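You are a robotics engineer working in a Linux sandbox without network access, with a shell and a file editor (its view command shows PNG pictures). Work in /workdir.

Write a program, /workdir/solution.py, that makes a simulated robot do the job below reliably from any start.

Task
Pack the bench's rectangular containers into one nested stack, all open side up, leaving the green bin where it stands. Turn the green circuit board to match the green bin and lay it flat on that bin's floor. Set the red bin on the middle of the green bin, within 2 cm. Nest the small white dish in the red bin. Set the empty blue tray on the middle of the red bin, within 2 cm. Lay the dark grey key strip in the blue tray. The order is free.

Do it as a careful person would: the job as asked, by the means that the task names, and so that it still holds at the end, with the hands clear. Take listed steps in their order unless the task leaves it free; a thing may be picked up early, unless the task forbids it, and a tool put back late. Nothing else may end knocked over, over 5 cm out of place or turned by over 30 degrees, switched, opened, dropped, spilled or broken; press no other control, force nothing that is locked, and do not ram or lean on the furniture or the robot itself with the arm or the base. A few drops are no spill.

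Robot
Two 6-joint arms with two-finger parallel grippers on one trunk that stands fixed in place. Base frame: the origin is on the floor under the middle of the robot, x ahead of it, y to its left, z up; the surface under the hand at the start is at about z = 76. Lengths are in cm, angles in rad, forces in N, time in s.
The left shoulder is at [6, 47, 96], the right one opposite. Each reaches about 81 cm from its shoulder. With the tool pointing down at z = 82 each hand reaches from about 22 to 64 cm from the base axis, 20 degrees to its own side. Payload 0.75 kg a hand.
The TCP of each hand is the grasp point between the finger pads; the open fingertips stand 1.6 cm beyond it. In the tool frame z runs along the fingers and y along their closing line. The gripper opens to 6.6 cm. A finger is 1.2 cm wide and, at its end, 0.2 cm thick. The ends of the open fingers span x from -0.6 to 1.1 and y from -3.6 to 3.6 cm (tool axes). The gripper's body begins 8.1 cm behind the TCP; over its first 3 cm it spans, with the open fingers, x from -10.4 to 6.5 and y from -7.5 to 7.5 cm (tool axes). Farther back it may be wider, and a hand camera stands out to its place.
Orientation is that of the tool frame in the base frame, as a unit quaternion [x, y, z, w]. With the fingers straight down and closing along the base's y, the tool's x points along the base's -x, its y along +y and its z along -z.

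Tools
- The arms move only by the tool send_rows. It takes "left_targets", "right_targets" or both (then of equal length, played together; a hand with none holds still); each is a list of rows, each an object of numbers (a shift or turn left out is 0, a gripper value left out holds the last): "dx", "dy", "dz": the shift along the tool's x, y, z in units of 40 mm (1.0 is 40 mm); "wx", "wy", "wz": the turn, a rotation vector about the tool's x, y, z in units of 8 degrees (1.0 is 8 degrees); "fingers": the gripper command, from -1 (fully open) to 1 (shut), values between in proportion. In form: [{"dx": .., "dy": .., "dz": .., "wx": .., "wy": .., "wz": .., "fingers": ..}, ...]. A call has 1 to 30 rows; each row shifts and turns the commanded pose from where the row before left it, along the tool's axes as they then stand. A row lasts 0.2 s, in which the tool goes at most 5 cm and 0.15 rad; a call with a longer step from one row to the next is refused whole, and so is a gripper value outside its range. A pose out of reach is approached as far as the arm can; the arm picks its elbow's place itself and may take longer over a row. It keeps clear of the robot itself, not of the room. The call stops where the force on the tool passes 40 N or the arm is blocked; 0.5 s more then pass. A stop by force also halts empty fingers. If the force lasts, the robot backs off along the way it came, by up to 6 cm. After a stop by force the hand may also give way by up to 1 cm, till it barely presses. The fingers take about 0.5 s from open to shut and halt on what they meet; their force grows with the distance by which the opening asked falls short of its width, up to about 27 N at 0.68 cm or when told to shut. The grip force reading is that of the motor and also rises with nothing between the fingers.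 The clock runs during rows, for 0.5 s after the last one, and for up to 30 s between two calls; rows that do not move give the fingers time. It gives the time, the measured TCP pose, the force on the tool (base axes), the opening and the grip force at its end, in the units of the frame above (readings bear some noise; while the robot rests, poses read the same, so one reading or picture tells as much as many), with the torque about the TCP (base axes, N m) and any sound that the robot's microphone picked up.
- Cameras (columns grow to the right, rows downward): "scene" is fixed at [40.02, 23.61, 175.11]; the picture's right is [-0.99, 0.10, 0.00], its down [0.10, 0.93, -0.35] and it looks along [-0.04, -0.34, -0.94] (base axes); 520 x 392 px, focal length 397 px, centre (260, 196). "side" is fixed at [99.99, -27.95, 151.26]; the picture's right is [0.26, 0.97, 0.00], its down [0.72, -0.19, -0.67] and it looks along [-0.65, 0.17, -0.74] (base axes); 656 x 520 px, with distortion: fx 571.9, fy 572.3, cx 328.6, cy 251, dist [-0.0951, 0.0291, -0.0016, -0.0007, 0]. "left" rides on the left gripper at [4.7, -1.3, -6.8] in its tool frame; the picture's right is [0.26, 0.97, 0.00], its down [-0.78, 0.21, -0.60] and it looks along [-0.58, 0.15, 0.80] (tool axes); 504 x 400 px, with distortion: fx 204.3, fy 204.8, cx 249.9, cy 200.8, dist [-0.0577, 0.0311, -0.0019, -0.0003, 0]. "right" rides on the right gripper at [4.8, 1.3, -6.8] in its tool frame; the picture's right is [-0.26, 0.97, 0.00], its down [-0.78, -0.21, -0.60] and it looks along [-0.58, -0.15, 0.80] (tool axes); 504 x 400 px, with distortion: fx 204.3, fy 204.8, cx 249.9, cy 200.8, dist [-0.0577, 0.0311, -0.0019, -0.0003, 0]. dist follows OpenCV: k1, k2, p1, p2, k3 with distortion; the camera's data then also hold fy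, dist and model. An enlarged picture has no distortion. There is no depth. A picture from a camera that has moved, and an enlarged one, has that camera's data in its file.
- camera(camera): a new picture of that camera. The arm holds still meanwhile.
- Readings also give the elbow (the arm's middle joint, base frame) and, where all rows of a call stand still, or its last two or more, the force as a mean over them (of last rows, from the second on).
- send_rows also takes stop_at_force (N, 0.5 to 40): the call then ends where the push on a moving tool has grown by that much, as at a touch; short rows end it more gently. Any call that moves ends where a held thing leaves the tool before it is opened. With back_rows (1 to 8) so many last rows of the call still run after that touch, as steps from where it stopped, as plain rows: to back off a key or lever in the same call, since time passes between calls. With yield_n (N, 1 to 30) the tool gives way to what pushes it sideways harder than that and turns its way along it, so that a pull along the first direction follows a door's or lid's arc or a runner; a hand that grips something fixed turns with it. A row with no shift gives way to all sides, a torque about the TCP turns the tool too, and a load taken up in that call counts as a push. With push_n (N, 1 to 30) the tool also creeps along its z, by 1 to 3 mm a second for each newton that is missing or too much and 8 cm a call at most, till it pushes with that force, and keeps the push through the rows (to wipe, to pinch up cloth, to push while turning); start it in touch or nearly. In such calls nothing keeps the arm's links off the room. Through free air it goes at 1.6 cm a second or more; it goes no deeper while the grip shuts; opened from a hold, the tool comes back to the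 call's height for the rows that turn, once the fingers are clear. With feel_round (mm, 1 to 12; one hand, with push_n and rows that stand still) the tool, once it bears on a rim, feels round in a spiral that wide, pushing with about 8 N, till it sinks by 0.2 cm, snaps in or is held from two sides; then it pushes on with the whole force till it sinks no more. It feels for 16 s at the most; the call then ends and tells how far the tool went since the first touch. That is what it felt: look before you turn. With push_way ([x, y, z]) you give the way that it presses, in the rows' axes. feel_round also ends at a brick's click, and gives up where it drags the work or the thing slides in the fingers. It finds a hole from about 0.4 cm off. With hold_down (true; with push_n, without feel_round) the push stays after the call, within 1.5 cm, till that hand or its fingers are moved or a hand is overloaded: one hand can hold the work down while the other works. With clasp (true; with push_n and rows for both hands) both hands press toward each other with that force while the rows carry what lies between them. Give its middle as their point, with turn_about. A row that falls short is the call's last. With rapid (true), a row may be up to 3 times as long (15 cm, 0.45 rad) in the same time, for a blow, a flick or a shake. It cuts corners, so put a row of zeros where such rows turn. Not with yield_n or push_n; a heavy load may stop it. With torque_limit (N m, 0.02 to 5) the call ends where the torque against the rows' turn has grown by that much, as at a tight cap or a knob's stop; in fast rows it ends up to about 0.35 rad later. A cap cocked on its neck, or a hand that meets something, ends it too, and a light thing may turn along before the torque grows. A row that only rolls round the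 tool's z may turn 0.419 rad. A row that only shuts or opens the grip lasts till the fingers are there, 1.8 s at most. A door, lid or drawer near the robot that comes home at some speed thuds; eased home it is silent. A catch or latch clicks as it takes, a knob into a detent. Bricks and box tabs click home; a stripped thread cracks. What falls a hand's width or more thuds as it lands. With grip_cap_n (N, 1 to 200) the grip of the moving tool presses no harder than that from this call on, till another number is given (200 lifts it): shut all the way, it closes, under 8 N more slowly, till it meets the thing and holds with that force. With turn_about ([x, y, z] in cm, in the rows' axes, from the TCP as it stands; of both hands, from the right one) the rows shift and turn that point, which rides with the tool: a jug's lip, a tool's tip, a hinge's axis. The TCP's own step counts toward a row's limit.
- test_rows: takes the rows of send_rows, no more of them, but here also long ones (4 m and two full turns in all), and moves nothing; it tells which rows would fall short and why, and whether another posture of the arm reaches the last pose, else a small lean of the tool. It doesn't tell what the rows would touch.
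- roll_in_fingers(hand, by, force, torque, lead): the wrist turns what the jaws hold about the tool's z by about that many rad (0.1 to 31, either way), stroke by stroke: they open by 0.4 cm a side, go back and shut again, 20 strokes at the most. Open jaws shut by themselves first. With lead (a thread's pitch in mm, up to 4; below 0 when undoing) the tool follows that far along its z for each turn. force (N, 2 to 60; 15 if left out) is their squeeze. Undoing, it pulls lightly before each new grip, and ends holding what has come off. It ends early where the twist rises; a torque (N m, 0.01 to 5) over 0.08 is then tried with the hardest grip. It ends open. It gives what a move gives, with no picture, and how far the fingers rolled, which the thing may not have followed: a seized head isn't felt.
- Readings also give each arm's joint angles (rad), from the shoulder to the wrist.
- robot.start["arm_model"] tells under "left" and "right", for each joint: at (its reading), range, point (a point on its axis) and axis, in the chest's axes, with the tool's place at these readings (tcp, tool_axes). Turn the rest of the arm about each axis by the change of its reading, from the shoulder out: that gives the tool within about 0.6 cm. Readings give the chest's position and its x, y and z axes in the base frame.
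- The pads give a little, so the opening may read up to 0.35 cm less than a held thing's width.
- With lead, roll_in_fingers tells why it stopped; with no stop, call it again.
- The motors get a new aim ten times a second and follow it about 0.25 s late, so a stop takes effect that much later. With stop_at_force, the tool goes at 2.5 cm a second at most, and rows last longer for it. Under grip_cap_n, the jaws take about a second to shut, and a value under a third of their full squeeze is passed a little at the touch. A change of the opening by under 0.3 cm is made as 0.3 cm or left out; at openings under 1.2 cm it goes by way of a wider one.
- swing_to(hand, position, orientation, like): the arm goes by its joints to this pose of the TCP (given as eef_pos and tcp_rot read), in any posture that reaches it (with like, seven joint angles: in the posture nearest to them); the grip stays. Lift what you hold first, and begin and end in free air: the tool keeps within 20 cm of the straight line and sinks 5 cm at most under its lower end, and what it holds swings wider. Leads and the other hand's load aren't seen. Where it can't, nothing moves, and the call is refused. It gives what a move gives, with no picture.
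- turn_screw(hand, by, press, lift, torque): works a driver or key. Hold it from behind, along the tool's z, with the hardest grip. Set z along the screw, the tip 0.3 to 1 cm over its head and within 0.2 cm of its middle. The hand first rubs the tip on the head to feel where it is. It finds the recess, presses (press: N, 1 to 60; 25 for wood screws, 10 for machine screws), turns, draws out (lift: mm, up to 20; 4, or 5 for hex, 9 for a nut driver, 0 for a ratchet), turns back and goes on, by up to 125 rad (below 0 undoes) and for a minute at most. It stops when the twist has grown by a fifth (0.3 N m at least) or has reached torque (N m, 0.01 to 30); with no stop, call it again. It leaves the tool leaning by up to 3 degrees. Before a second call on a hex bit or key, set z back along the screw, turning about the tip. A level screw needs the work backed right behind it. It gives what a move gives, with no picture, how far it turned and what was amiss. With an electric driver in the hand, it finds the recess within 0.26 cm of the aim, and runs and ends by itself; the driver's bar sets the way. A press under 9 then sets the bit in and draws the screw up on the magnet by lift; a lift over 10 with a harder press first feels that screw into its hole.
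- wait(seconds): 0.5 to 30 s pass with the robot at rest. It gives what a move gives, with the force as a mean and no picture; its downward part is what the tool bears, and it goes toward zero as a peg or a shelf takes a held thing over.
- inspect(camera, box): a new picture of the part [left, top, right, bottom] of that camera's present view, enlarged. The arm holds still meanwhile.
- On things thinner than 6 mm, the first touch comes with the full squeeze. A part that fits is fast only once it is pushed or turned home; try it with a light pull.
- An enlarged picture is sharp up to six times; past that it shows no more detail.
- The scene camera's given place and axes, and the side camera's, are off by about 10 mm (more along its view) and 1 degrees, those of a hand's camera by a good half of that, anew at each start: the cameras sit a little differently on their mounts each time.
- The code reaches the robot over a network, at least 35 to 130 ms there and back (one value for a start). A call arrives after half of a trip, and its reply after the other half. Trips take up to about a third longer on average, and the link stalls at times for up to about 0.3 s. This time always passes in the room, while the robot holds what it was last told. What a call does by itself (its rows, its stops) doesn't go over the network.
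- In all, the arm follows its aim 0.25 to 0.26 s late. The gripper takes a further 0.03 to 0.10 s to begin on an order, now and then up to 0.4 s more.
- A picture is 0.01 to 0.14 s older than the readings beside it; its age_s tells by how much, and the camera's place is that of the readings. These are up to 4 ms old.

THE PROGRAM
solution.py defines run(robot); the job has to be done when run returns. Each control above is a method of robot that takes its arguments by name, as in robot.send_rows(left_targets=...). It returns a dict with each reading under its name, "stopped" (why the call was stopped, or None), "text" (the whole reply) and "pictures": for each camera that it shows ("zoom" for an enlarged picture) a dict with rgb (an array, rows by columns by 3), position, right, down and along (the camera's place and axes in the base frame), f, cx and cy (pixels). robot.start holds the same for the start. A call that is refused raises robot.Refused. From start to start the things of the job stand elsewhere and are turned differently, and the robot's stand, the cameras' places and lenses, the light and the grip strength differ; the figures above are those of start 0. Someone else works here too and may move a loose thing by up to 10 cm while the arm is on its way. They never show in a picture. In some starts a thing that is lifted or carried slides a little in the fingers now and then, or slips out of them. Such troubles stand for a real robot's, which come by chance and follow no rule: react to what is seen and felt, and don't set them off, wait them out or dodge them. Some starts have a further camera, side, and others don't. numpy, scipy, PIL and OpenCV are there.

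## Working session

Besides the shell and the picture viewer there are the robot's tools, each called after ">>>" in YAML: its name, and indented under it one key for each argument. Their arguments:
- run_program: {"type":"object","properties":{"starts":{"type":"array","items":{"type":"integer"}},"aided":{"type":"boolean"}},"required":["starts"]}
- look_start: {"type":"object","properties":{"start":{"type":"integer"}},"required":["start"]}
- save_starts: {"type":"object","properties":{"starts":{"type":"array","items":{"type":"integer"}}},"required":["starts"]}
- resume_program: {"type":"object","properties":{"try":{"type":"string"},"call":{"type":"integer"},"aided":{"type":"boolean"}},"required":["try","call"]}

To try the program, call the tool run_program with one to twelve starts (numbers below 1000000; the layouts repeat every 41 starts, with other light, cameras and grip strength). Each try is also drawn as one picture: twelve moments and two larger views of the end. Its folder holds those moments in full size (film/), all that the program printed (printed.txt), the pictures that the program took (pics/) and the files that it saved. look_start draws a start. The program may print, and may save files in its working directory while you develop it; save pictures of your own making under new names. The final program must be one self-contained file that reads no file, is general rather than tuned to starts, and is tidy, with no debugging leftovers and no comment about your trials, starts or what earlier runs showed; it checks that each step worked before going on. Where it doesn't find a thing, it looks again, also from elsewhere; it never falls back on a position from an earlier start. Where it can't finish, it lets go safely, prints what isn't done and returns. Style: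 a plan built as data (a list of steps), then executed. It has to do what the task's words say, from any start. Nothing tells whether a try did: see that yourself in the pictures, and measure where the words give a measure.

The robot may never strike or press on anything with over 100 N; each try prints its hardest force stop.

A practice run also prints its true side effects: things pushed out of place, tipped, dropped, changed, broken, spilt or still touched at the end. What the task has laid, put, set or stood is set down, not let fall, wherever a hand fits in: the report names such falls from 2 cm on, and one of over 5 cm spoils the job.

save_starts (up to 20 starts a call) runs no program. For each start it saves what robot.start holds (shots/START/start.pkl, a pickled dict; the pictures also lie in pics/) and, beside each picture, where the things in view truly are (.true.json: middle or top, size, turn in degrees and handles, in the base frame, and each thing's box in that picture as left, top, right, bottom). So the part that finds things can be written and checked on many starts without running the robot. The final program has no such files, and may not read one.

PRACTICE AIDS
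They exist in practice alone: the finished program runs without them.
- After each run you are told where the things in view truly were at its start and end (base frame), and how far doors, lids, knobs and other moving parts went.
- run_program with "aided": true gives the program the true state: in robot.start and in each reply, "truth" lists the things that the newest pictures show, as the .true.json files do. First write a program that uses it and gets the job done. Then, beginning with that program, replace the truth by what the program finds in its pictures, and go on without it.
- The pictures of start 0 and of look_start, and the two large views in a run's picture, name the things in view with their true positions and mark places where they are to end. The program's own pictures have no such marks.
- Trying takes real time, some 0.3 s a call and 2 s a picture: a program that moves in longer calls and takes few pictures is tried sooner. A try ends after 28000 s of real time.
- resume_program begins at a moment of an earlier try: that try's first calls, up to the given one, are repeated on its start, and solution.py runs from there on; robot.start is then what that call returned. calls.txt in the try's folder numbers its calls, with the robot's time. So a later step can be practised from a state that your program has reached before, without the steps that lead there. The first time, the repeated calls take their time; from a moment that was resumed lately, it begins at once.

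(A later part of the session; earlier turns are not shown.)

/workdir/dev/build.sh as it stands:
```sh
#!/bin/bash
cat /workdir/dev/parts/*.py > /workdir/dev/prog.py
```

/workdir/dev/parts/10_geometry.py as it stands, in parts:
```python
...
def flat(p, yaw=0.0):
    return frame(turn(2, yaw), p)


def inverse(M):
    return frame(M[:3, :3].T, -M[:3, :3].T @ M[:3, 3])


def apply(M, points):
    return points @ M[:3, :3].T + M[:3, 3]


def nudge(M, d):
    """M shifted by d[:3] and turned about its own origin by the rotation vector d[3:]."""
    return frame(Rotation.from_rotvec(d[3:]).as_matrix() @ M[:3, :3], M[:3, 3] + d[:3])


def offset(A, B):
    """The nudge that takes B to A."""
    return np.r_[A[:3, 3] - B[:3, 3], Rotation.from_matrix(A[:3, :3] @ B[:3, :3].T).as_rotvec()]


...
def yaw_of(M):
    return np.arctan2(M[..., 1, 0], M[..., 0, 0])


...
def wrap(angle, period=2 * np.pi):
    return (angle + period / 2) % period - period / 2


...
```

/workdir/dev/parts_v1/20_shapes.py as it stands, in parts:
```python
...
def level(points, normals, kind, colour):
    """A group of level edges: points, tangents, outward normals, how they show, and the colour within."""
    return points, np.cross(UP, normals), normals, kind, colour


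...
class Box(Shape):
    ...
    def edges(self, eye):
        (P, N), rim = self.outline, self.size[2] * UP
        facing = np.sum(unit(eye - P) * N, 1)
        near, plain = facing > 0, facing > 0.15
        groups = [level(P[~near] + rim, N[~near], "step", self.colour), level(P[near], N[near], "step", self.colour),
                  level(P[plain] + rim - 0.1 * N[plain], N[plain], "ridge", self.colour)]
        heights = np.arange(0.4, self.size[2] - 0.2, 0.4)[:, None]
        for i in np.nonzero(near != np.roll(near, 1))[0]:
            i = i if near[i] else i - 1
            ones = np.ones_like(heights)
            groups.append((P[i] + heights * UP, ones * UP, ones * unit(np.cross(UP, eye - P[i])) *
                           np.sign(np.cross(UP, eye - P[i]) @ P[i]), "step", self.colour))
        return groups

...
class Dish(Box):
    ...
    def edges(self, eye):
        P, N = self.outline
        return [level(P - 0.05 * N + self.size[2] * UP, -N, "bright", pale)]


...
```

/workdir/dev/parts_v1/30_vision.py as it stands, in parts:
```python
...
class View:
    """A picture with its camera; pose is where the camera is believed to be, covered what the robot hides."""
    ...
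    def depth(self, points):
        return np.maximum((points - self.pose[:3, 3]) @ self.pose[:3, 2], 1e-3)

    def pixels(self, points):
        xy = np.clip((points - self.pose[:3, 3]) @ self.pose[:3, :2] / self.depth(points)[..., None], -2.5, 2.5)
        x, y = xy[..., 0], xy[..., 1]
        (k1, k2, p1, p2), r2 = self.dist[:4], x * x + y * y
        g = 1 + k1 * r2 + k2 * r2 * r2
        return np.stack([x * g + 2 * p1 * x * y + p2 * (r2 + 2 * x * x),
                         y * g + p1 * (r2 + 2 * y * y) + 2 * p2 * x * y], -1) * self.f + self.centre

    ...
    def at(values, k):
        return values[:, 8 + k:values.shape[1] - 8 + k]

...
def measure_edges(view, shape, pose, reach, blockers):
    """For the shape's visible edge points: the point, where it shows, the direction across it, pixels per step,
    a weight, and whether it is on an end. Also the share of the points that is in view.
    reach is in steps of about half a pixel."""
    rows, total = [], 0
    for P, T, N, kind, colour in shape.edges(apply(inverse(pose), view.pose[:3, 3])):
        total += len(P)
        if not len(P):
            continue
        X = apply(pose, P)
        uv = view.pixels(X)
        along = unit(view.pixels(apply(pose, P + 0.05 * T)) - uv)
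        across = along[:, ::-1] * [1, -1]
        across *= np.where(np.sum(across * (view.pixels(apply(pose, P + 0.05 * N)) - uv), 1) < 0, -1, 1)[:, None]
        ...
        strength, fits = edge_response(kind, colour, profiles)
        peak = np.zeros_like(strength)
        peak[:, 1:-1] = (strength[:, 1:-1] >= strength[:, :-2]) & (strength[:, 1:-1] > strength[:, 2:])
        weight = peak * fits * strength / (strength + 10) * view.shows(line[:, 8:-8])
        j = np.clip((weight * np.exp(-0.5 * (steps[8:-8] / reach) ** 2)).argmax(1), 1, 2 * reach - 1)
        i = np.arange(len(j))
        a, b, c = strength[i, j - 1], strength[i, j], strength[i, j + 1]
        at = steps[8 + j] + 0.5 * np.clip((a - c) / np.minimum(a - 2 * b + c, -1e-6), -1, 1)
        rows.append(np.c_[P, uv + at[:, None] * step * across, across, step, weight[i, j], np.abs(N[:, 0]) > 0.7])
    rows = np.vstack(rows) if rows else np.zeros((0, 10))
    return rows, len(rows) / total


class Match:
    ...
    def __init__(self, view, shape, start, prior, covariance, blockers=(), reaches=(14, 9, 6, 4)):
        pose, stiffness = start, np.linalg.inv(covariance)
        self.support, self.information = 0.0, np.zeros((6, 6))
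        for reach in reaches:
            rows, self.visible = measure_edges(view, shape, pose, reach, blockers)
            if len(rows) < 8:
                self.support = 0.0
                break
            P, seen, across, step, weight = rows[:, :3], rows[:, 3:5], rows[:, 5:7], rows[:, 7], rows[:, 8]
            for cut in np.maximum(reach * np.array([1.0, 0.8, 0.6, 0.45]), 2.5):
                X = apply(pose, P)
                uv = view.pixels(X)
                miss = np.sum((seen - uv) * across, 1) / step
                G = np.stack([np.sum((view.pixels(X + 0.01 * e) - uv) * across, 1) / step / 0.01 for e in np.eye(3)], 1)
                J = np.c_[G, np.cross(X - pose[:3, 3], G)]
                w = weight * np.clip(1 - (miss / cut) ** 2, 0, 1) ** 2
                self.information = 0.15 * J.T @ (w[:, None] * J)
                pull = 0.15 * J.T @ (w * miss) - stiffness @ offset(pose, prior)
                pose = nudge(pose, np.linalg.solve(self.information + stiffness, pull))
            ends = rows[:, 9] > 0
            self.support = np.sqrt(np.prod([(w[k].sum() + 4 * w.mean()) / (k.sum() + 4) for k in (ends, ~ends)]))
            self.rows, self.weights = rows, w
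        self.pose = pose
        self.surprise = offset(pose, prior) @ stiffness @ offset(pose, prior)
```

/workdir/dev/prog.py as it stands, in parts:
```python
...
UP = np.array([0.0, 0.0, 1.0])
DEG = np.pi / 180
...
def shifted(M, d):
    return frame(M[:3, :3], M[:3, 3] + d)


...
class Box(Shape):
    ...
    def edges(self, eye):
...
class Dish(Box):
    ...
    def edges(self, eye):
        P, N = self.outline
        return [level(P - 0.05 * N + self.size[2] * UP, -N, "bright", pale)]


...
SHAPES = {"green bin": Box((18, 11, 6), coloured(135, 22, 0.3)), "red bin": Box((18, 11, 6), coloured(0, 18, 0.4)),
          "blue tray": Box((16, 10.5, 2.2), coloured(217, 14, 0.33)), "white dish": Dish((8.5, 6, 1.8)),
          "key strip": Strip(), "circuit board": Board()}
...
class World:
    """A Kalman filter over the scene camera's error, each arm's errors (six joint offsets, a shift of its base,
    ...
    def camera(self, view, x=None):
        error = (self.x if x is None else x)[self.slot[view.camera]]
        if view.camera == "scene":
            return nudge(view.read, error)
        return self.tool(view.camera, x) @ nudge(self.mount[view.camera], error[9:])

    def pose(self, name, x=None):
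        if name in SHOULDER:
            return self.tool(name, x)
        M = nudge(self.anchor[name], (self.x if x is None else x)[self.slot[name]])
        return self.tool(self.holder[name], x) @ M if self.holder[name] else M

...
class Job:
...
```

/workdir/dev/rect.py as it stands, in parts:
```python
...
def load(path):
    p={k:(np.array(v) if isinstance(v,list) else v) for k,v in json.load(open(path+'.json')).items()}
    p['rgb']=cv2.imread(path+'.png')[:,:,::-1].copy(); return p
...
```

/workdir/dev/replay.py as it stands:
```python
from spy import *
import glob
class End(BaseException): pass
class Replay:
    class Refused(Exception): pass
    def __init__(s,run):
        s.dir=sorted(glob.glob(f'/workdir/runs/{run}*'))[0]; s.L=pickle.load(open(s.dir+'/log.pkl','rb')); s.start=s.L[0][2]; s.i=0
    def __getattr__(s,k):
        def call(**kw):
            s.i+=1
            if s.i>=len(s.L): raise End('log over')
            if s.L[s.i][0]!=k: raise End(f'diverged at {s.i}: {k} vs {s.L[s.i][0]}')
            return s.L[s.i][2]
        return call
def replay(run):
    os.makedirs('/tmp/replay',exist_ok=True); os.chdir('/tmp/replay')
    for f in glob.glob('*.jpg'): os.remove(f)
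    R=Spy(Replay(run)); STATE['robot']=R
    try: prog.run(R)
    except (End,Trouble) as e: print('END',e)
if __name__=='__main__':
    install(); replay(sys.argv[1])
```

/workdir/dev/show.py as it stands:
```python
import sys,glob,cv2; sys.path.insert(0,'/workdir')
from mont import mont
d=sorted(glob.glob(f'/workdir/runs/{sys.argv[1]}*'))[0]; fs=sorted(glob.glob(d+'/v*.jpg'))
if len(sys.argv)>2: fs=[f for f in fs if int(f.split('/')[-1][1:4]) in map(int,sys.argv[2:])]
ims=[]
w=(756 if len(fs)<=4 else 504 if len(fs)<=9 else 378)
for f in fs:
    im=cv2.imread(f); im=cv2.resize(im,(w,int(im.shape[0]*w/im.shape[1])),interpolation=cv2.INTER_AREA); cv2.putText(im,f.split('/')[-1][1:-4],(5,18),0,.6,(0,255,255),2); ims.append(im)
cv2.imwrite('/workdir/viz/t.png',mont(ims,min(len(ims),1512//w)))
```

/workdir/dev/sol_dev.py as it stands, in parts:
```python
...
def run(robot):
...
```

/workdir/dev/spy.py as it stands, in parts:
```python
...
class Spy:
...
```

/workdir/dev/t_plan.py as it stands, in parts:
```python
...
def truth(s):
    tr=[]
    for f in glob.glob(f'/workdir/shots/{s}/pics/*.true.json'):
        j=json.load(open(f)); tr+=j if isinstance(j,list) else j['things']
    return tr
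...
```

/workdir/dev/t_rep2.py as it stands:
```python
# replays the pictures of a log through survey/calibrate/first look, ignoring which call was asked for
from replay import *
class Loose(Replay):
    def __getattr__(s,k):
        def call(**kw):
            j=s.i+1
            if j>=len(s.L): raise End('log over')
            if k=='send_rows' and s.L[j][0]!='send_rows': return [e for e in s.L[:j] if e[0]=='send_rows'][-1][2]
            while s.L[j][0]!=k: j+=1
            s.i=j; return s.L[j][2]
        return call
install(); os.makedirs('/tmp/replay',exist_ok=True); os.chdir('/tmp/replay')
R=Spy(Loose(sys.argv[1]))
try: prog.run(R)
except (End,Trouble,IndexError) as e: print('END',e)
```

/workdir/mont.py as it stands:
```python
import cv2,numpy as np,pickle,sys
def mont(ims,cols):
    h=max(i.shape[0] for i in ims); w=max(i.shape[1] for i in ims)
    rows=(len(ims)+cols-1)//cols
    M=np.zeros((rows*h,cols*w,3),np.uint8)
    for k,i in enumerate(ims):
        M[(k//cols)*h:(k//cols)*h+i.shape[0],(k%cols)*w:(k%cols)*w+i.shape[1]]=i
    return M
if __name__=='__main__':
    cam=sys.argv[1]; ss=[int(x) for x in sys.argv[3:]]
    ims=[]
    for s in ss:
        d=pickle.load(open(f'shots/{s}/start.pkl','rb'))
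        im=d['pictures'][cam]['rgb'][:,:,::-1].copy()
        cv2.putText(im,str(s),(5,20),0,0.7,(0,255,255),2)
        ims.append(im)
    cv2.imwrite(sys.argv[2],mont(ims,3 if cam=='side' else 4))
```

```bash
cd /workdir/dev; export OMP_NUM_THREADS=1 OPENBLAS_NUM_THREADS=1; cat > t_rep3.py <<'E'
from replay import *
class Loose(Replay):
    def __getattr__(s,k):
        def call(**kw):
            j=s.i+1
            if j>=len(s.L): raise End('log over')
            if k=='send_rows' and s.L[j][0]!='send_rows': return [e for e in s.L[:j] if e[0]=='send_rows'][-1][2]
            while s.L[j][0]!=k: j+=1
            s.i=j; return s.L[j][2]
        return call
os.makedirs('/tmp/replay',exist_ok=True); os.chdir('/tmp/replay')
R=Spy(Loose(sys.argv[1])); ab=prog.World.absorb
def absorb(w,view,name,m):
    cam=view.pose@inverse(m.pose)  # dummy
    if name in R.truth:
        T=R.truth[name]; 
        if abs(wrap(yaw_of(T)-yaw_of(m.pose)))>2: T=T@flat([0,0,0],np.pi)
        implied=T@inverse(m.pose)@view.pose   # camera pose implied by this fit and the truth
        d=offset(implied,view.read)
        sd=np.sqrt(np.diag(np.linalg.inv(m.information+1e-6*np.eye(6))))
    ab(w,view,name,m)
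    if name in R.truth:
        e=offset(w.pose(name),T)
        print(R.n,view.camera[:1],name[:5],'s%.2f m%2.0f'%(m.support,m.surprise),'cam',d[:3],d[3:]/DEG,'sd',sd[:3],sd[3:]/DEG,'| est err',e[:3],e[3:]/DEG)
    else: print(R.n,'fingers s%.2f'%m.support, w.x[w.slot[name]][9:12], w.x[w.slot[name]][12:]/DEG)
    if view.camera!='scene' and name in SHAPES: print('        q',w.x[w.slot[view.camera]][:6]/DEG,w.x[w.slot[view.camera]][6:9],'scene',w.x[:3],w.x[3:6]/DEG)
prog.World.absorb=absorb
np.set_printoptions(precision=1,linewidth=250)
try: prog.run(R)
except (End,Trouble,IndexError) as e: print('END',e)
E
timeout 500 python t_rep3.py 011_start11 | cut -c1-230; cd ..; python - <<'E'
import cv2
from mont import mont
ims=[cv2.resize(cv2.imread(f'/tmp/replay/v00{i}_scene.jpg'),(756,570),interpolation=cv2.INTER_AREA) for i in (4,5,6,9)]
cv2.imwrite('viz/t.png',mont(ims,2))
E
```

```text
4 s green s0.72 m 4 cam [-2.1  4.3 -0.2] [-2.2 -1.3 -0.4] sd [0.1 0.  0.2] [0.4 1.  0.2] | est err [ 0.5 -1.7  0. ] [1.2 0.8 0.4]
5 s red b s0.86 m 0 cam [-0.2  1.6 -0.5] [-0.6 -0.1 -0.5] sd [0.2 0.3 0.2] [2.6 1.7 0.2] | est err [ 0.6 -1.5  0.1] [-0.1 -0.3  0.5]
6 s blue  s0.61 m 3 cam [ 0.  -0.8 -0.8] [ 0.9  0.1 -0.6] sd [0.  0.1 0.2] [0.7 1.2 0.3] | est err [ 0.3 -1.4 -0.2] [-1.  -0.3  0.5]
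7 s white s0.88 m 1 cam [ 0.1  1.1 -0.2] [-0.3  0.  -0.9] sd [0.2 0.3 0.6] [9.3 6.6 0.7] | est err [ 0.4 -1.4 -0.1] [ 0.  -0.1  0.8]
8 s key s s0.71 m 0 cam [-0.   1.2 -0.3] [-0.2 -0.   0. ] sd [0.8 0.4 1.7] [28.6 67.6  3.5] | est err [ 0.3 -1.5 -0. ] [-0.   0.  -0.2]
9 s circu s0.75 m 3 cam [ 0.1 -1.3 -0.9] [ 1.1 -0.  -0.4] sd [0.1 0.3 0.6] [1.3 1.1 0.6] | est err [ 0.1 -1.2 -0.2] [-0.9 -0.1  0.1]
13 fingers s0.75 [-0.2  0.3  0.2] [-0.1  0.  -0. ]
13 l blue  s0.60 m 9 cam [-0.2  1.4  2.1] [-6.9  2.7  3.5] sd [0.5 0.6 1. ] [3.5 2.6 1.6] | est err [ 0.4 -1.9 -0.1] [-0.4 -0.3  0.2]
        q [ 0.9 -0.9 -0.8 -6.5 -0.6 -2.6] [-0.1  0.5  0.6] scene [ 0.2 -1.4 -0.3] [ 0.1 -0.1 -0.4]
13 l circu s0.51 m12 cam [0.9 1.5 1. ] [-9.   4.1  3.6] sd [0.1 0.  0.3] [2.7 2.4 0.5] | est err [-0.5 -1.9 -0.4] [-0.5  0.1  0.8]
        q [ 1.4 -0.3 -0.3 -9.2 -1.2 -2.6] [ 0.3  0.9 -0.2] scene [-0.2 -2.2 -0.3] [ 0.4 -0.2  0.3]
13 l green s0.56 m10 cam [ 0.5  1.8 -0.8] [-9.5  3.6  3.4] sd [2.2 5.3 3.1] [11.8  3.2  3.7] | est err [-0.3 -1.5  0.3] [1.9 0.8 0.9]
        q [ 0.6 -0.5 -0.8 -7.4  0.3 -3.7] [ 0.4  0.6 -0.1] scene [-0.2 -1.8 -0.3] [ 0.4 -0.1  0.6]
13 fingers s0.80 [-0.1  0.3  0.2] [ 0.  -0.   0.2]
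13 l green s0.45 m 4 cam [ 0.1  1.7 -1. ] [-8.4  5.3  3.2] sd [0.1 0.2 0.1] [1.  0.9 0.8] | est err [-0.3 -1.2  0.2] [2.  0.5 0.4]
        q [ 1.  -0.6 -1.  -7.4  0.3 -2.8] [ 0.4  0.4 -0.1] scene [-0.5 -1.8 -0.3] [ 0.6 -0.2 -0. ]
13 l blue  s0.61 m11 cam [0.3 1.1 0.5] [-6.9  5.5  3.1] sd [0.  0.  0.1] [0.7 1.  0.4] | est err [-0.2 -1.3 -0.1] [0.7 0.2 0.2]
        q [ 1.3 -0.3 -1.2 -7.6  0.2 -2. ] [0.4 0.3 0.1] scene [-0.5 -1.6 -0.3] [ 0.5 -0.2 -0.4]
13 l red b s0.50 m 2 cam [ 0.3  1.2 -0.2] [-6.9  5.3  3. ] sd [0.2 0.5 0.2] [0.6 1.1 2.1] | est err [-0.1 -1.3  0.1] [0.6 0.2 0.2]
        q [ 1.3 -0.4 -1.1 -7.7  0.1 -2. ] [0.4 0.3 0.1] scene [-0.4 -1.6 -0.3] [ 0.5 -0.2 -0.4]
13 l white s0.50 m 1 cam [0.7 0.9 0.5] [-6.3  5.5  2.7] sd [0.2 2.1 1.2] [7.4 3.8 2.7] | est err [-0.1 -1.4 -0.1] [ 0.1 -0.   0.6]
        q [ 1.3 -0.3 -1.2 -7.6  0.  -2. ] [0.3 0.3 0. ] scene [-0.3 -1.6 -0.3] [ 0.5 -0.1 -0.4]
13 fingers s0.75 [-0.2  0.3  0.2] [-0.   0.2  0.1]
13 l blue  s0.61 m 2 cam [0.2 1.6 1.9] [-7.3  3.2  3.2] sd [0.3 0.6 0.7] [2.7 1.7 1.4] | est err [ 0.5 -1.7 -0. ] [-0.5 -0.1  0.2]
        q [ 1.7 -0.7 -1.4 -7.7  0.1 -1.7] [0.2 0.6 0.2] scene [ 0.3 -1.2 -0.3] [ 0.1 -0.1 -0.3]
13 l green s0.74 m10 cam [-0.3  1.3  1.9] [-6.7  3.   3.8] sd [0.2 0.3 0.2] [0.4 1.7 2.3] | est err [ 0.3 -0.9  0.1] [ 1.3  0.2 -0.2]
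        q [ 1.1 -1.1 -1.9 -5.6  2.1 -2.6] [0.3 0.2 0.8] scene [ 0.2 -0.4 -0.3] [-0.  -0.1 -0.5]
13 l red b s0.65 m 7 cam [0.1 1.6 1.6] [-7.3  3.4  3.4] sd [988.4 908.6 417.3] [404.2  27.7  55. ] | est err [ 0.5 -1.3  0. ] [ 0.9 -0.4  0.1]
        q [ 1.2 -1.  -1.6 -6.2  1.2 -2.3] [0.2 0.3 0.6] scene [ 0.4 -0.6 -0.2] [-0.1  0.  -0.5]
13 fingers s0.82 [-0.2  0.3  0.2] [-0.1  0.3  0.2]
13 l green s0.47 m 1 cam [0.  1.7 0.9] [-6.5  5.   3.3] sd [0.1 0.2 0.2] [0.5 0.7 0.7] | est err [ 0.2 -1.2  0.3] [ 1.   0.  -0.2]
        q [ 1.6 -0.8 -1.5 -6.9  1.2 -1.7] [0.4 0.3 0.6] scene [ 0.2 -0.5 -0.2] [-0.1 -0.  -0.4]
13 l red b s0.41 m 9 cam [0.6 1.8 0.6] [-6.5  5.6  2.4] sd [0.3 0.6 0.3] [0.7 1.2 2.2] | est err [ 0.4 -1.1  0.1] [ 1.  -0.4  0.3]
        q [ 1.7 -0.5 -1.3 -7.2  0.8 -1.2] [0.4 0.3 0.8] scene [ 0.  -0.4 -0.2] [-0.2 -0.1 -0.2]
13 l white s0.40 m 3 cam [0.6 1.4 1.3] [-5.8  5.   2.3] sd [0.2 2.2 1.4] [7.5 4.  3. ] | est err [ 0.2 -1.4 -0.1] [0.2 0.1 0.4]
        q [ 1.8 -0.5 -1.4 -7.3  0.6 -1.1] [0.4 0.2 0.7] scene [ 0.2 -0.3 -0.2] [-0.2  0.  -0.5]
plan the circuit board in the green bin 17.8 left [39.  12.  75.5] (1, 0) [ 0.  0. -1.]
15 fingers s0.84 [-0.2  0.3  0.2] [0.  0.2 0.4]
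15 l circu s0.65 m 3 cam [0.4 0.7 0.5] [-6.9  2.6  5.9] sd [0.1 0.  0.1] [1.2 0.8 0.2] | est err [ 0.6 -1.   0.8] [ 0.2  0.  -0.8]
        q [ 1.8 -0.4 -1.4 -7.5  0.4 -1. ] [0.4 0.3 0.5] scene [ 0.2 -0.3 -0.2] [-0.3 -0.  -0.5]
END log over
```

View /workdir/viz/t.png

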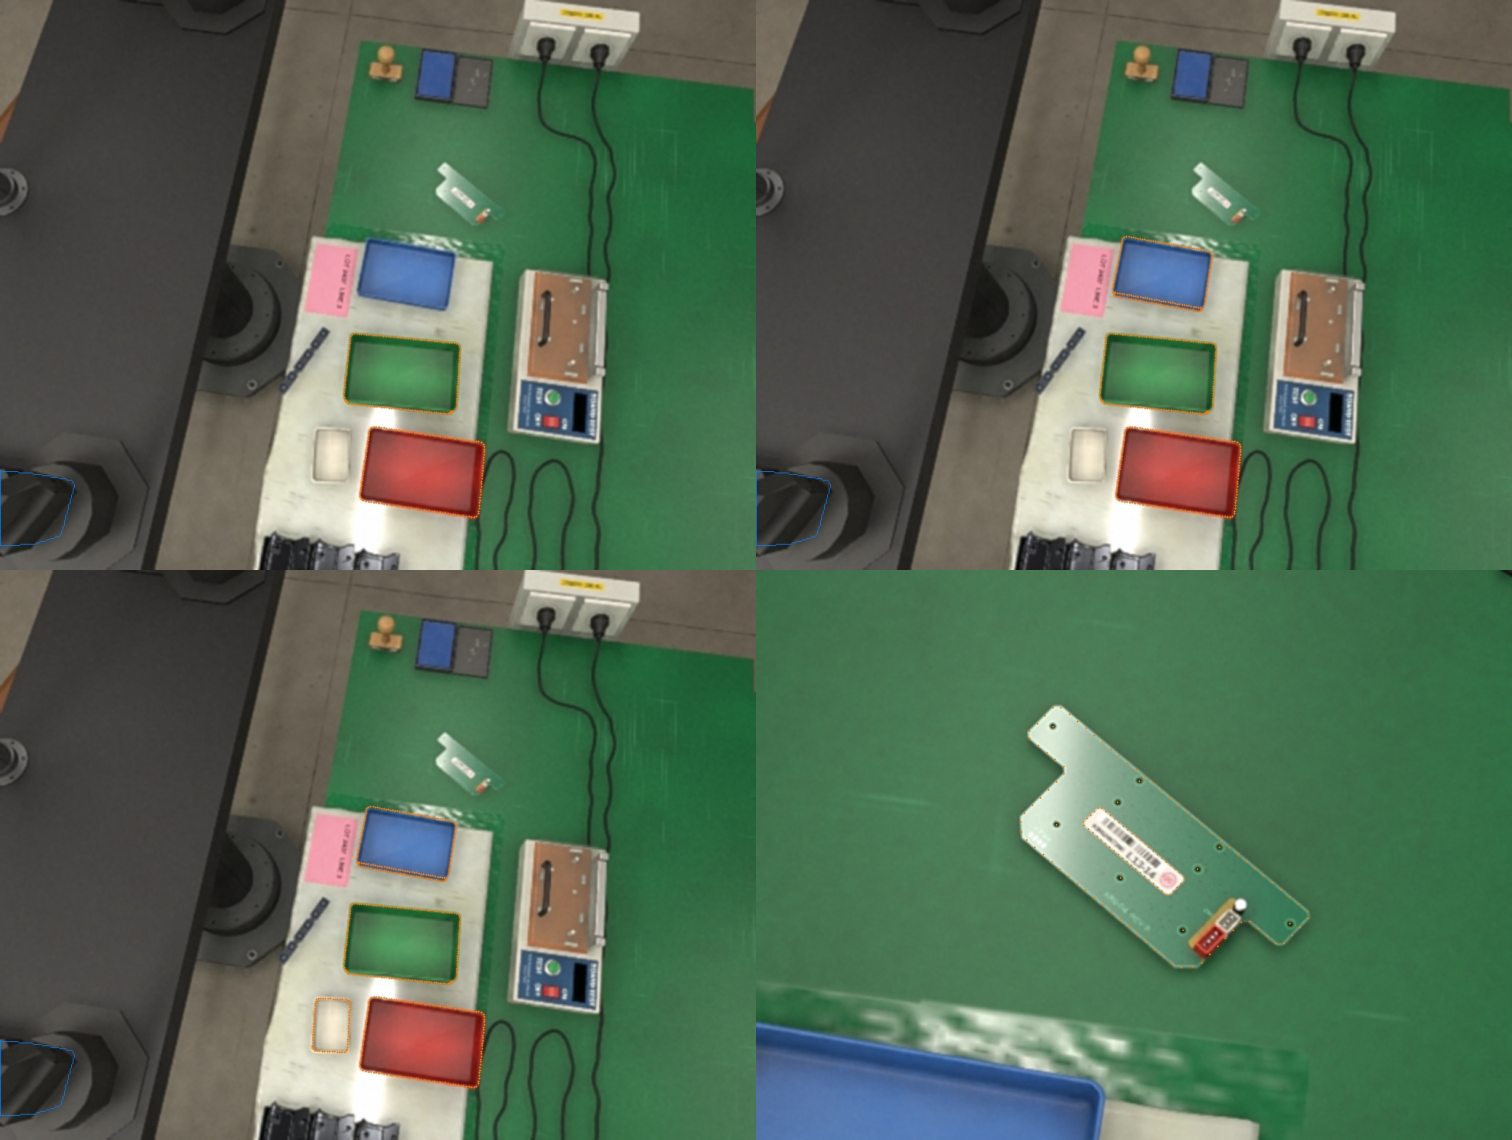

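```bash
cd /workdir/dev; export OMP_NUM_THREADS=1 OPENBLAS_NUM_THREADS=1; mkdir -p old; cat parts_v1/*.py > old/prog.py; cat > t_collect.py <<'E'
# replays logs with the old program and stores each view with a camera pose near the true one
import sys,glob,os,pickle,io,contextlib; sys.path.insert(0,'/workdir/dev/old'); sys.path.append('/workdir')
import numpy as np, prog
from prog import *
NAMES={'red reject bin':'red bin','green tested bin':'green bin','key strip tray':'blue tray','screw dish':'white dish','circuit board':'circuit board','silicone key strip':'key strip'}
def true_poses(things):
    out={}
    for t in things:
        if t['name'] in NAMES and 'centre' in t:
            n=NAMES[t['name']]; yaw=t['yaw']+(90 if t['size'][1]>t['size'][0] else 0)
            out[n]=(flat(t['centre'][:2]+[t['foot_top_z'][0]],yaw*DEG),t['tilt'])
    return out
class End(BaseException): pass
class Replay:
    def __init__(s,d):
        s.L=pickle.load(open(d+'/log.pkl','rb')); s.start=s.L[0][2]; s.i=0; s.truth=true_poses(s.start['truth'])
    def __getattr__(s,k):
        def call(**kw):
            s.i+=1
            if s.i>=len(s.L) or s.L[s.i][0]!=k: raise End()
            s.truth.update(true_poses(s.L[s.i][2].get('truth') or [])); return s.L[s.i][2]
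        return call
ti=Job.take_in
for d in sys.argv[1:]:
    R=Replay('/workdir/runs/'+d); out=[]
    def take_in(job,view):
        seen=ti(job,view); W=job.world
        good=[n for n in seen if seen[n] and not W.holder[n] and R.truth[n][1]==0]
        if good:
            n=max(good,key=lambda n:SHAPES[n].size[1]); T=R.truth[n][0]
            if abs(wrap(yaw_of(T)-yaw_of(W.pose(n))))>2: T=T@flat([0,0,0],np.pi)
            v=dict(view.__dict__); v['pose']=shifted(view.pose,T[:3,3]-W.pose(n)[:3,3]); v['rgb']=v['rgb'].astype(np.float16); v['covered']=v['covered']>.5
            out.append((d,R.i,v,dict(R.truth),good,[n for n in W.anchor if W.holder[n]]))
        return seen
    Job.take_in=take_in
    try:
        with contextlib.redirect_stdout(io.StringIO()): prog.run(R)
    except (End,Exception) as e: pass
    print(d,R.i,len(out),flush=True); pickle.dump(out,open(f'/tmp/views_{d}.pkl','wb'))
E
(python t_collect.py 010_start0 011_start1 011_start11 011_start7 & python t_collect.py 011_start9 011_start14 011_start35; wait)
```

```text
011_start9 127 39
010_start0 139 41
011_start14 134 39
011_start1 145 41
011_start11 16 2
011_start35 152 43
011_start7 141 31
```

```bash
cd /workdir/dev; export OMP_NUM_THREADS=1 OPENBLAS_NUM_THREADS=1; python - <<'E'
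def sub(f,a,b):
    s=open(f).read(); assert s.count(a)==1,(f,a,s.count(a)); open(f,'w').write(s.replace(a,b))
f='parts/30_vision.py'
sub(f,'''    for P, T, N, kind, colour in shape.edges(apply(inverse(pose), view.pose[:3, 3])):''','''    for group, (P, T, N, kind, colour) in enumerate(shape.edges(apply(inverse(pose), view.pose[:3, 3]))):''')
sub(f,'''        rows.append(np.c_[P, uv + at[:, None] * step * across, across, step, weight[i, j], np.abs(N[:, 0]) > 0.7])''','''        flank = 4 * group + np.round(np.arctan2(N[:, 1], N[:, 0]) / (np.pi / 2)) % 4
        rows.append(np.c_[P, uv + at[:, None] * step * across, across, step, weight[i, j], flank])''')
sub(f,'''a weight, and whether it is on an end.''','''a weight, and the number of its flank (even on the ends).''')
sub(f,'''            ends = rows[:, 9] > 0
''','''            ends = rows[:, 9] % 2 == 0
''')
E
./build.sh; cat > t_bias.py <<'E'
from dbg import *
import glob,collections
def load():
    for f in sorted(glob.glob('/tmp/views_*.pkl')):
        for d,i,v,truth,good,held in pickle.load(open(f,'rb')):
            V=View.__new__(View); V.__dict__.update(v); V.rgb=V.rgb.astype(np.float32); V.covered=V.covered.astype(np.float32)
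            yield d,i,V,{n:t[0] for n,t in truth.items()},good,held
def joint(V,truth,good):
    for reach in (14,9,6,4,4):
        R={n:measure_edges(V,SHAPES[n],truth[n],reach,[(SHAPES[o],truth[o]) for o in truth if o!=n and SHAPES[o].wall])[0] for n in good}
        X=np.vstack([apply(truth[n],R[n][:,:3]) for n in good]); rows=np.vstack([R[n] for n in good])
        def res(): return np.sum((rows[:,3:5]-V.pixels(X))*rows[:,5:7],1)/rows[:,7]
        for cut in (reach,reach*.7,max(3,reach*.5)):
            p=V.pose; r=res(); J=[]
            for e in np.eye(6)*1e-4: V.pose=nudge(p,e); J.append((r-res())/1e-4)
            J=np.array(J).T; w=rows[:,8]*np.clip(1-(r/cut)**2,0,1)**2
            V.pose=nudge(p,np.linalg.solve(J.T@(w[:,None]*J)+np.diag([10,10,10,3e4,3e4,3e4])*(1 if V.camera!='scene' else 100),J.T@(w*r)))
    return R
if __name__=='__main__':
  S=collections.defaultdict(list); keep=[]
  for d,i,V,truth,good,held in load():
    if len(good)<2: continue
    R=joint(V,truth,good); keep.append((d,i,V.pose))
    kind='wrist' if V.camera!='scene' else 'zoom' if V.f[0]>700 else 'scene'
    for n in good:
        rows=R[n]; X=apply(truth[n],rows[:,:3]); r=np.sum((rows[:,3:5]-V.pixels(X))*rows[:,5:7],1)/rows[:,7]
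        cm=rows[:,7]*V.depth(X)/V.f[0]
        for g in np.unique(rows[:,9]):
            k=rows[:,9]==g; w=rows[k,8]
            if w.sum()>3:
                m=np.average(r[k],weights=w); S[kind,n,min(int(g//4),3)].append((m,np.sqrt(np.average((r[k]-m)**2,weights=w)),w.mean(),cm[k].mean()))
  pickle.dump(keep,open('/tmp/campos.pkl','wb'))
  for k in sorted(S):
    a=np.array(S[k]); print(k,len(a),'mean %.2f sd %.2f within %.2f w %.2f cm/step %.3f'%(a[:,0].mean(),a[:,0].std(),a[:,1].mean(),a[:,2].mean(),a[:,3].mean()))
E
python t_bias.py
```

```text
('scene', 'blue tray', 0) 123 mean -0.79 sd 0.64 within 0.45 w 0.87 cm/step 0.117
('scene', 'blue tray', 1) 61 mean -0.38 sd 0.42 within 0.52 w 0.85 cm/step 0.138
('scene', 'blue tray', 2) 8 mean -0.80 sd 0.85 within 0.46 w 0.53 cm/step 0.101
('scene', 'blue tray', 3) 68 mean 0.16 sd 0.73 within 0.16 w 0.86 cm/step 0.133
('scene', 'circuit board', 0) 112 mean 0.26 sd 0.63 within 0.37 w 0.87 cm/step 0.128
('scene', 'circuit board', 1) 105 mean -0.75 sd 0.84 within 0.80 w 0.54 cm/step 0.130
('scene', 'circuit board', 2) 30 mean -1.19 sd 1.60 within 0.57 w 0.45 cm/step 0.122
('scene', 'green bin', 0) 84 mean -0.60 sd 0.60 within 0.76 w 0.72 cm/step 0.126
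('scene', 'green bin', 1) 68 mean -0.81 sd 0.39 within 0.29 w 0.72 cm/step 0.138
('scene', 'green bin', 2) 42 mean -0.54 sd 0.69 within 0.64 w 0.48 cm/step 0.144
('scene', 'green bin', 3) 69 mean 0.10 sd 0.44 within 0.46 w 0.84 cm/step 0.134
('scene', 'key strip', 0) 145 mean -0.30 sd 0.66 within 0.33 w 0.81 cm/step 0.128
('scene', 'red bin', 0) 110 mean -0.32 sd 0.44 within 0.62 w 0.82 cm/step 0.123
('scene', 'red bin', 1) 73 mean -1.08 sd 0.63 within 0.52 w 0.68 cm/step 0.139
('scene', 'red bin', 2) 42 mean -0.89 sd 0.61 within 0.69 w 0.44 cm/step 0.128
('scene', 'red bin', 3) 92 mean -0.08 sd 0.52 within 0.45 w 0.87 cm/step 0.129
('scene', 'white dish', 0) 123 mean 0.85 sd 0.70 within 0.52 w 0.68 cm/step 0.126
('wrist', 'blue tray', 0) 166 mean -0.34 sd 0.71 within 0.59 w 0.77 cm/step 0.066
('wrist', 'blue tray', 1) 76 mean -1.17 sd 1.21 within 0.44 w 0.72 cm/step 0.062
('wrist', 'blue tray', 2) 56 mean 0.03 sd 1.12 within 0.73 w 0.54 cm/step 0.062
('wrist', 'blue tray', 3) 48 mean 0.70 sd 0.87 within 0.42 w 0.84 cm/step 0.065
('wrist', 'circuit board', 0) 126 mean 0.09 sd 0.44 within 0.31 w 0.88 cm/step 0.051
('wrist', 'circuit board', 1) 107 mean -0.37 sd 0.54 within 0.60 w 0.67 cm/step 0.053
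('wrist', 'circuit board', 2) 67 mean 0.26 sd 0.49 within 0.47 w 0.73 cm/step 0.051
('wrist', 'green bin', 0) 103 mean -0.20 sd 0.72 within 0.70 w 0.64 cm/step 0.071
('wrist', 'green bin', 1) 58 mean -1.52 sd 1.01 within 0.49 w 0.63 cm/step 0.076
('wrist', 'green bin', 2) 73 mean -0.24 sd 1.01 within 0.47 w 0.67 cm/step 0.063
('wrist', 'green bin', 3) 60 mean 0.43 sd 0.64 within 0.49 w 0.63 cm/step 0.076
('wrist', 'key strip', 0) 166 mean 0.05 sd 0.75 within 0.45 w 0.75 cm/step 0.055
('wrist', 'red bin', 0) 141 mean -0.11 sd 0.49 within 0.60 w 0.83 cm/step 0.068
('wrist', 'red bin', 1) 35 mean -1.56 sd 1.01 within 0.43 w 0.61 cm/step 0.075
('wrist', 'red bin', 2) 45 mean 0.06 sd 0.74 within 0.45 w 0.65 cm/step 0.073
('wrist', 'red bin', 3) 34 mean 0.41 sd 0.85 within 0.53 w 0.69 cm/step 0.079
('wrist', 'white dish', 0) 131 mean 0.59 sd 0.73 within 0.37 w 0.78 cm/step 0.052
('zoom', 'blue tray', 0) 45 mean -0.37 sd 0.78 within 0.49 w 0.79 cm/step 0.045
('zoom', 'blue tray', 1) 15 mean -1.21 sd 1.13 within 0.44 w 0.74 cm/step 0.045
('zoom', 'blue tray', 2) 6 mean 0.58 sd 0.77 within 0.26 w 0.83 cm/step 0.045
('zoom', 'blue tray', 3) 12 mean 0.77 sd 0.46 within 0.64 w 0.85 cm/step 0.045
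('zoom', 'circuit board', 0) 29 mean -0.13 sd 0.72 within 0.45 w 0.85 cm/step 0.045
('zoom', 'circuit board', 1) 27 mean -0.27 sd 0.78 within 0.42 w 0.75 cm/step 0.045
('zoom', 'circuit board', 2) 18 mean 0.28 sd 0.59 within 0.41 w 0.88 cm/step 0.045
('zoom', 'green bin', 0) 31 mean -0.21 sd 0.57 within 0.42 w 0.81 cm/step 0.045
('zoom', 'green bin', 1) 28 mean -1.31 sd 1.08 within 0.67 w 0.48 cm/step 0.045
('zoom', 'green bin', 2) 10 mean -0.79 sd 1.06 within 0.26 w 0.83 cm/step 0.045
('zoom', 'green bin', 3) 19 mean 0.03 sd 0.58 within 1.01 w 0.72 cm/step 0.045
('zoom', 'key strip', 0) 34 mean -0.02 sd 0.97 within 0.37 w 0.81 cm/step 0.045
('zoom', 'red bin', 0) 19 mean -0.07 sd 0.49 within 0.24 w 0.87 cm/step 0.045
('zoom', 'red bin', 1) 14 mean -1.89 sd 0.93 within 0.47 w 0.48 cm/step 0.045
('zoom', 'red bin', 2) 13 mean -0.67 sd 0.76 within 0.29 w 0.69 cm/step 0.045
('zoom', 'red bin', 3) 22 mean 0.09 sd 0.65 within 1.16 w 0.73 cm/step 0.045
('zoom', 'white dish', 0) 25 mean 0.45 sd 1.17 within 0.41 w 0.75 cm/step 0.045
```

```bash
cd /workdir/dev; export OMP_NUM_THREADS=1 OPENBLAS_NUM_THREADS=1; python - <<'E'
def sub(f,a,b):
    s=open(f).read(); assert s.count(a)==1,(f,a,s.count(a)); open(f,'w').write(s.replace(a,b))
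f='parts/30_vision.py'
sub(f,'''            for cut in np.maximum''','''            flanks = rows[:, 9] == np.unique(rows[:, 9])[:, None]
            for cut in np.maximum''')
sub(f,'''                self.information = 0.15 * J.T @ (w[:, None] * J)
                pull = 0.15 * J.T @ (w * miss) - stiffness @ offset(pose, prior)
''','''                shared = flanks * w  # blur and shadows shift all points of a flank alike
                weighted = 0.25 * (J.T * w - (shared @ J).T @ (shared / (shared.sum(1, keepdims=True) + 4)))
                self.information = weighted @ J
                pull = weighted @ miss - stiffness @ offset(pose, prior)
''')
f='parts/20_shapes.py'
sub(f,'''        groups = [level(P[~near] + rim, N[~near], "step", self.colour), level(P[near], N[near], "step", self.colour),
''','''        groups = [level(P[~near] + rim - 0.02 * N[~near], N[~near], "step", self.colour),
                  level(P[near] + 0.07 * (UP - N[near]), N[near], "step", self.colour),
''')
sub(f,'P - 0.05 * N + self.size[2] * UP','P - 0.08 * N + self.size[2] * UP')
E
./build.sh; python t_bias.py | grep -v scene | cut -c1-70 | paste - - ; for r in 011_start11 011_start7; do timeout 500 python t_rep2.py $r | grep -v "scene: <" | head -9| cut -c1-250; done
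```

```text
('wrist', 'blue tray', 0) 164 mean -0.33 sd 0.65 within 0.56 w 0.78 cm	('wrist', 'blue tray', 1) 89 mean -0.63 sd 0.81 within 0.40 w 0.76 cm/
('wrist', 'blue tray', 2) 62 mean -0.14 sd 0.80 within 0.66 w 0.54 cm/	('wrist', 'blue tray', 3) 57 mean 0.52 sd 0.92 within 0.39 w 0.84 cm/s
('wrist', 'circuit board', 0) 126 mean 0.04 sd 0.44 within 0.31 w 0.87	('wrist', 'circuit board', 1) 109 mean -0.46 sd 0.56 within 0.61 w 0.6
('wrist', 'circuit board', 2) 68 mean 0.21 sd 0.48 within 0.49 w 0.74 	('wrist', 'green bin', 0) 102 mean -0.21 sd 0.68 within 0.72 w 0.64 cm
('wrist', 'green bin', 1) 74 mean -1.09 sd 0.83 within 0.41 w 0.65 cm/	('wrist', 'green bin', 2) 72 mean -0.06 sd 0.72 within 0.44 w 0.68 cm/
('wrist', 'green bin', 3) 61 mean 0.37 sd 0.55 within 0.44 w 0.64 cm/s	('wrist', 'key strip', 0) 173 mean 0.02 sd 0.71 within 0.42 w 0.75 cm/
('wrist', 'red bin', 0) 142 mean -0.12 sd 0.44 within 0.58 w 0.83 cm/s	('wrist', 'red bin', 1) 41 mean -0.83 sd 0.59 within 0.37 w 0.68 cm/st
('wrist', 'red bin', 2) 47 mean 0.27 sd 0.82 within 0.46 w 0.66 cm/ste	('wrist', 'red bin', 3) 33 mean 0.31 sd 0.76 within 0.54 w 0.72 cm/ste
('wrist', 'white dish', 0) 133 mean 0.22 sd 0.66 within 0.35 w 0.78 cm	('zoom', 'blue tray', 0) 45 mean -0.25 sd 0.76 within 0.50 w 0.79 cm/s
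('zoom', 'blue tray', 1) 15 mean -0.19 sd 0.50 within 0.42 w 0.79 cm/s	('zoom', 'blue tray', 2) 6 mean 0.80 sd 0.46 within 0.36 w 0.83 cm/ste
('zoom', 'blue tray', 3) 12 mean 0.15 sd 0.62 within 0.68 w 0.86 cm/st	('zoom', 'circuit board', 0) 29 mean -0.15 sd 0.69 within 0.45 w 0.85 
('zoom', 'circuit board', 1) 27 mean -0.29 sd 0.67 within 0.46 w 0.75 	('zoom', 'circuit board', 2) 18 mean 0.17 sd 0.52 within 0.39 w 0.88 c
('zoom', 'green bin', 0) 31 mean -0.03 sd 0.59 within 0.42 w 0.81 cm/s	('zoom', 'green bin', 1) 31 mean -0.72 sd 1.13 within 0.60 w 0.54 cm/s
('zoom', 'green bin', 2) 10 mean -0.85 sd 0.94 within 0.28 w 0.81 cm/s	('zoom', 'green bin', 3) 19 mean 0.03 sd 0.50 within 1.02 w 0.72 cm/st
('zoom', 'key strip', 0) 34 mean 0.04 sd 0.69 within 0.30 w 0.82 cm/st	('zoom', 'red bin', 0) 19 mean -0.02 sd 0.39 within 0.20 w 0.88 cm/ste
('zoom', 'red bin', 1) 21 mean -1.08 sd 1.02 within 0.60 w 0.52 cm/ste	('zoom', 'red bin', 2) 14 mean -0.64 sd 0.87 within 0.28 w 0.68 cm/ste
('zoom', 'red bin', 3) 22 mean 0.12 sd 0.63 within 1.29 w 0.75 cm/step	('zoom', 'white dish', 0) 26 mean -0.07 sd 1.18 within 0.43 w 0.76 cm/
[3] scene: 
[13] left: blue v0.7 s0.58 m7 d5.35 | circu v1.0 s0.52 m5 d1.05 | green v0.6 s0.65 m2 d0.17
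[13] left: green v1.0 s0.57 m1 d0.30 | blue v1.0 s0.65 m2 d0.17 | red v0.7 s0.50 m1 d0.05 | white v0.8 s0.52 m0 d0.13
[13] left: blue v0.7 s0.59 m1 d0.93 | green v0.6 s0.73 m2 d0.22 | circu v1.0 s0.52 m7 d1.15 | red v0.2 s0.72 m0 d0.16
[13] left: green v1.0 s0.55 m1 d0.15 | blue v1.0 s0.61 m2 d0.16 | red v0.7 s0.50 m1 d0.12 | white v0.8 s0.53 m0 d0.09
plan the circuit board in the green bin 16.8 left [39.  12.  75.5] (1, 0) [ 0.14  0.   -0.99]
[15] left: circu v1.0 s0.65 m2 d0.26
END log over
[3] scene: 
[13] left: blue v0.8 s0.64 m3 d1.68 | circu v1.0 s0.70 m0 d0.17 | green v0.3 s0.54 m0 d0.05 | key v0.4 s0.40 m1 d0.46
[13] left: green v1.0 s0.58 m1 d0.35 | blue v1.0 s0.79 m0 d0.06 | red v0.8 s0.64 m0 d0.04 | key v0.1 s0.03 m0 d0.02
[13] left: blue v0.8 s0.68 m1 d0.73 | circu v1.0 s0.70 m1 d0.19 | green v0.3 s0.54 m0 d0.16 | key v0.4 s0.40 m0 d0.18
[13] left: green v1.0 s0.59 m0 d0.07 | blue v1.0 s0.79 m1 d0.08 | red v0.8 s0.63 m1 d0.04
plan the circuit board in the green bin 12.6 left [40.5 -1.5 76. ] (0, 1) [-0.   -0.14 -0.99]
[15] left: green v0.7 s0.55 m1 d0.13 | blue v0.6 s0.62 m2 d0.15 | circu v0.9 s0.75 m1 d0.14 | red v0.3 s0.43 m0 d0.03
[17] left: circu v0.8 s0.80 m0 d0.02 | blue v0.3 s0.70 m0 d0.04 | green v0.1 s0.35 m0 d0.01
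   at [-0.09  0.04 -0.06]Traceback (most recent call last):
  File "/workdir/dev/t_rep2.py", line 14, in <module>
    try: prog.run(R)
         ~~~~~~~~^^^
  File "/workdir/dev/prog.py", line 1411, in run
    job.do(PLAN)
    ~~~~~~^^^^^^
  File "/workdir/dev/prog.py", line 1400, in do
    idle = 0 if self.advance(plan) else idle + 1
                ~~~~~~~~~~~~^^^^^^
  File "/workdir/dev/prog.py", line 1393, in advance
    self.carry_out(step, move)
    ~~~~~~~~~~~~~~^^^^^^^^^^^^
  File "/workdir/dev/prog.py", line 1378, in carry_out
    self.pick(side, step.thing, grip)
    ~~~~~~~~~^^^^^^^^^^^^^^^^^^^^^^^^
  File "/workdir/dev/prog.py", line 1286, in pick
    if not self.check_load(side, name):
           ~~~~~~~~~~~~~~~^^^^^^^^^^^^
  File "/workdir/dev/prog.py", line 1251, in check_load
    verdicts = [world.take_in(self.picture(side), [name, onto]).get(name),
                              ~~~~~~~~~~~~^^^^^^
  File "/workdir/dev/prog.py", line 1162, in picture
    return self.world.open_view(camera, self.robot.camera(camera=camera)["pictures"][camera])
                                        ~~~~~~~~~~~~~~~~~~~~~~~~~~~~~~~~~~~~~~~~~~~~^^^^^^^^
KeyError: 'left'
```

```bash
cd /workdir; sed -i 's/P\[near\] + 0.07 \* (UP - N\[near\])/P[near] + 0.12 * (UP - N[near])/' dev/parts/20_shapes.py; dev/build.sh; python dev/show.py 010 97 120 109 116
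```

```text
(no output)
```

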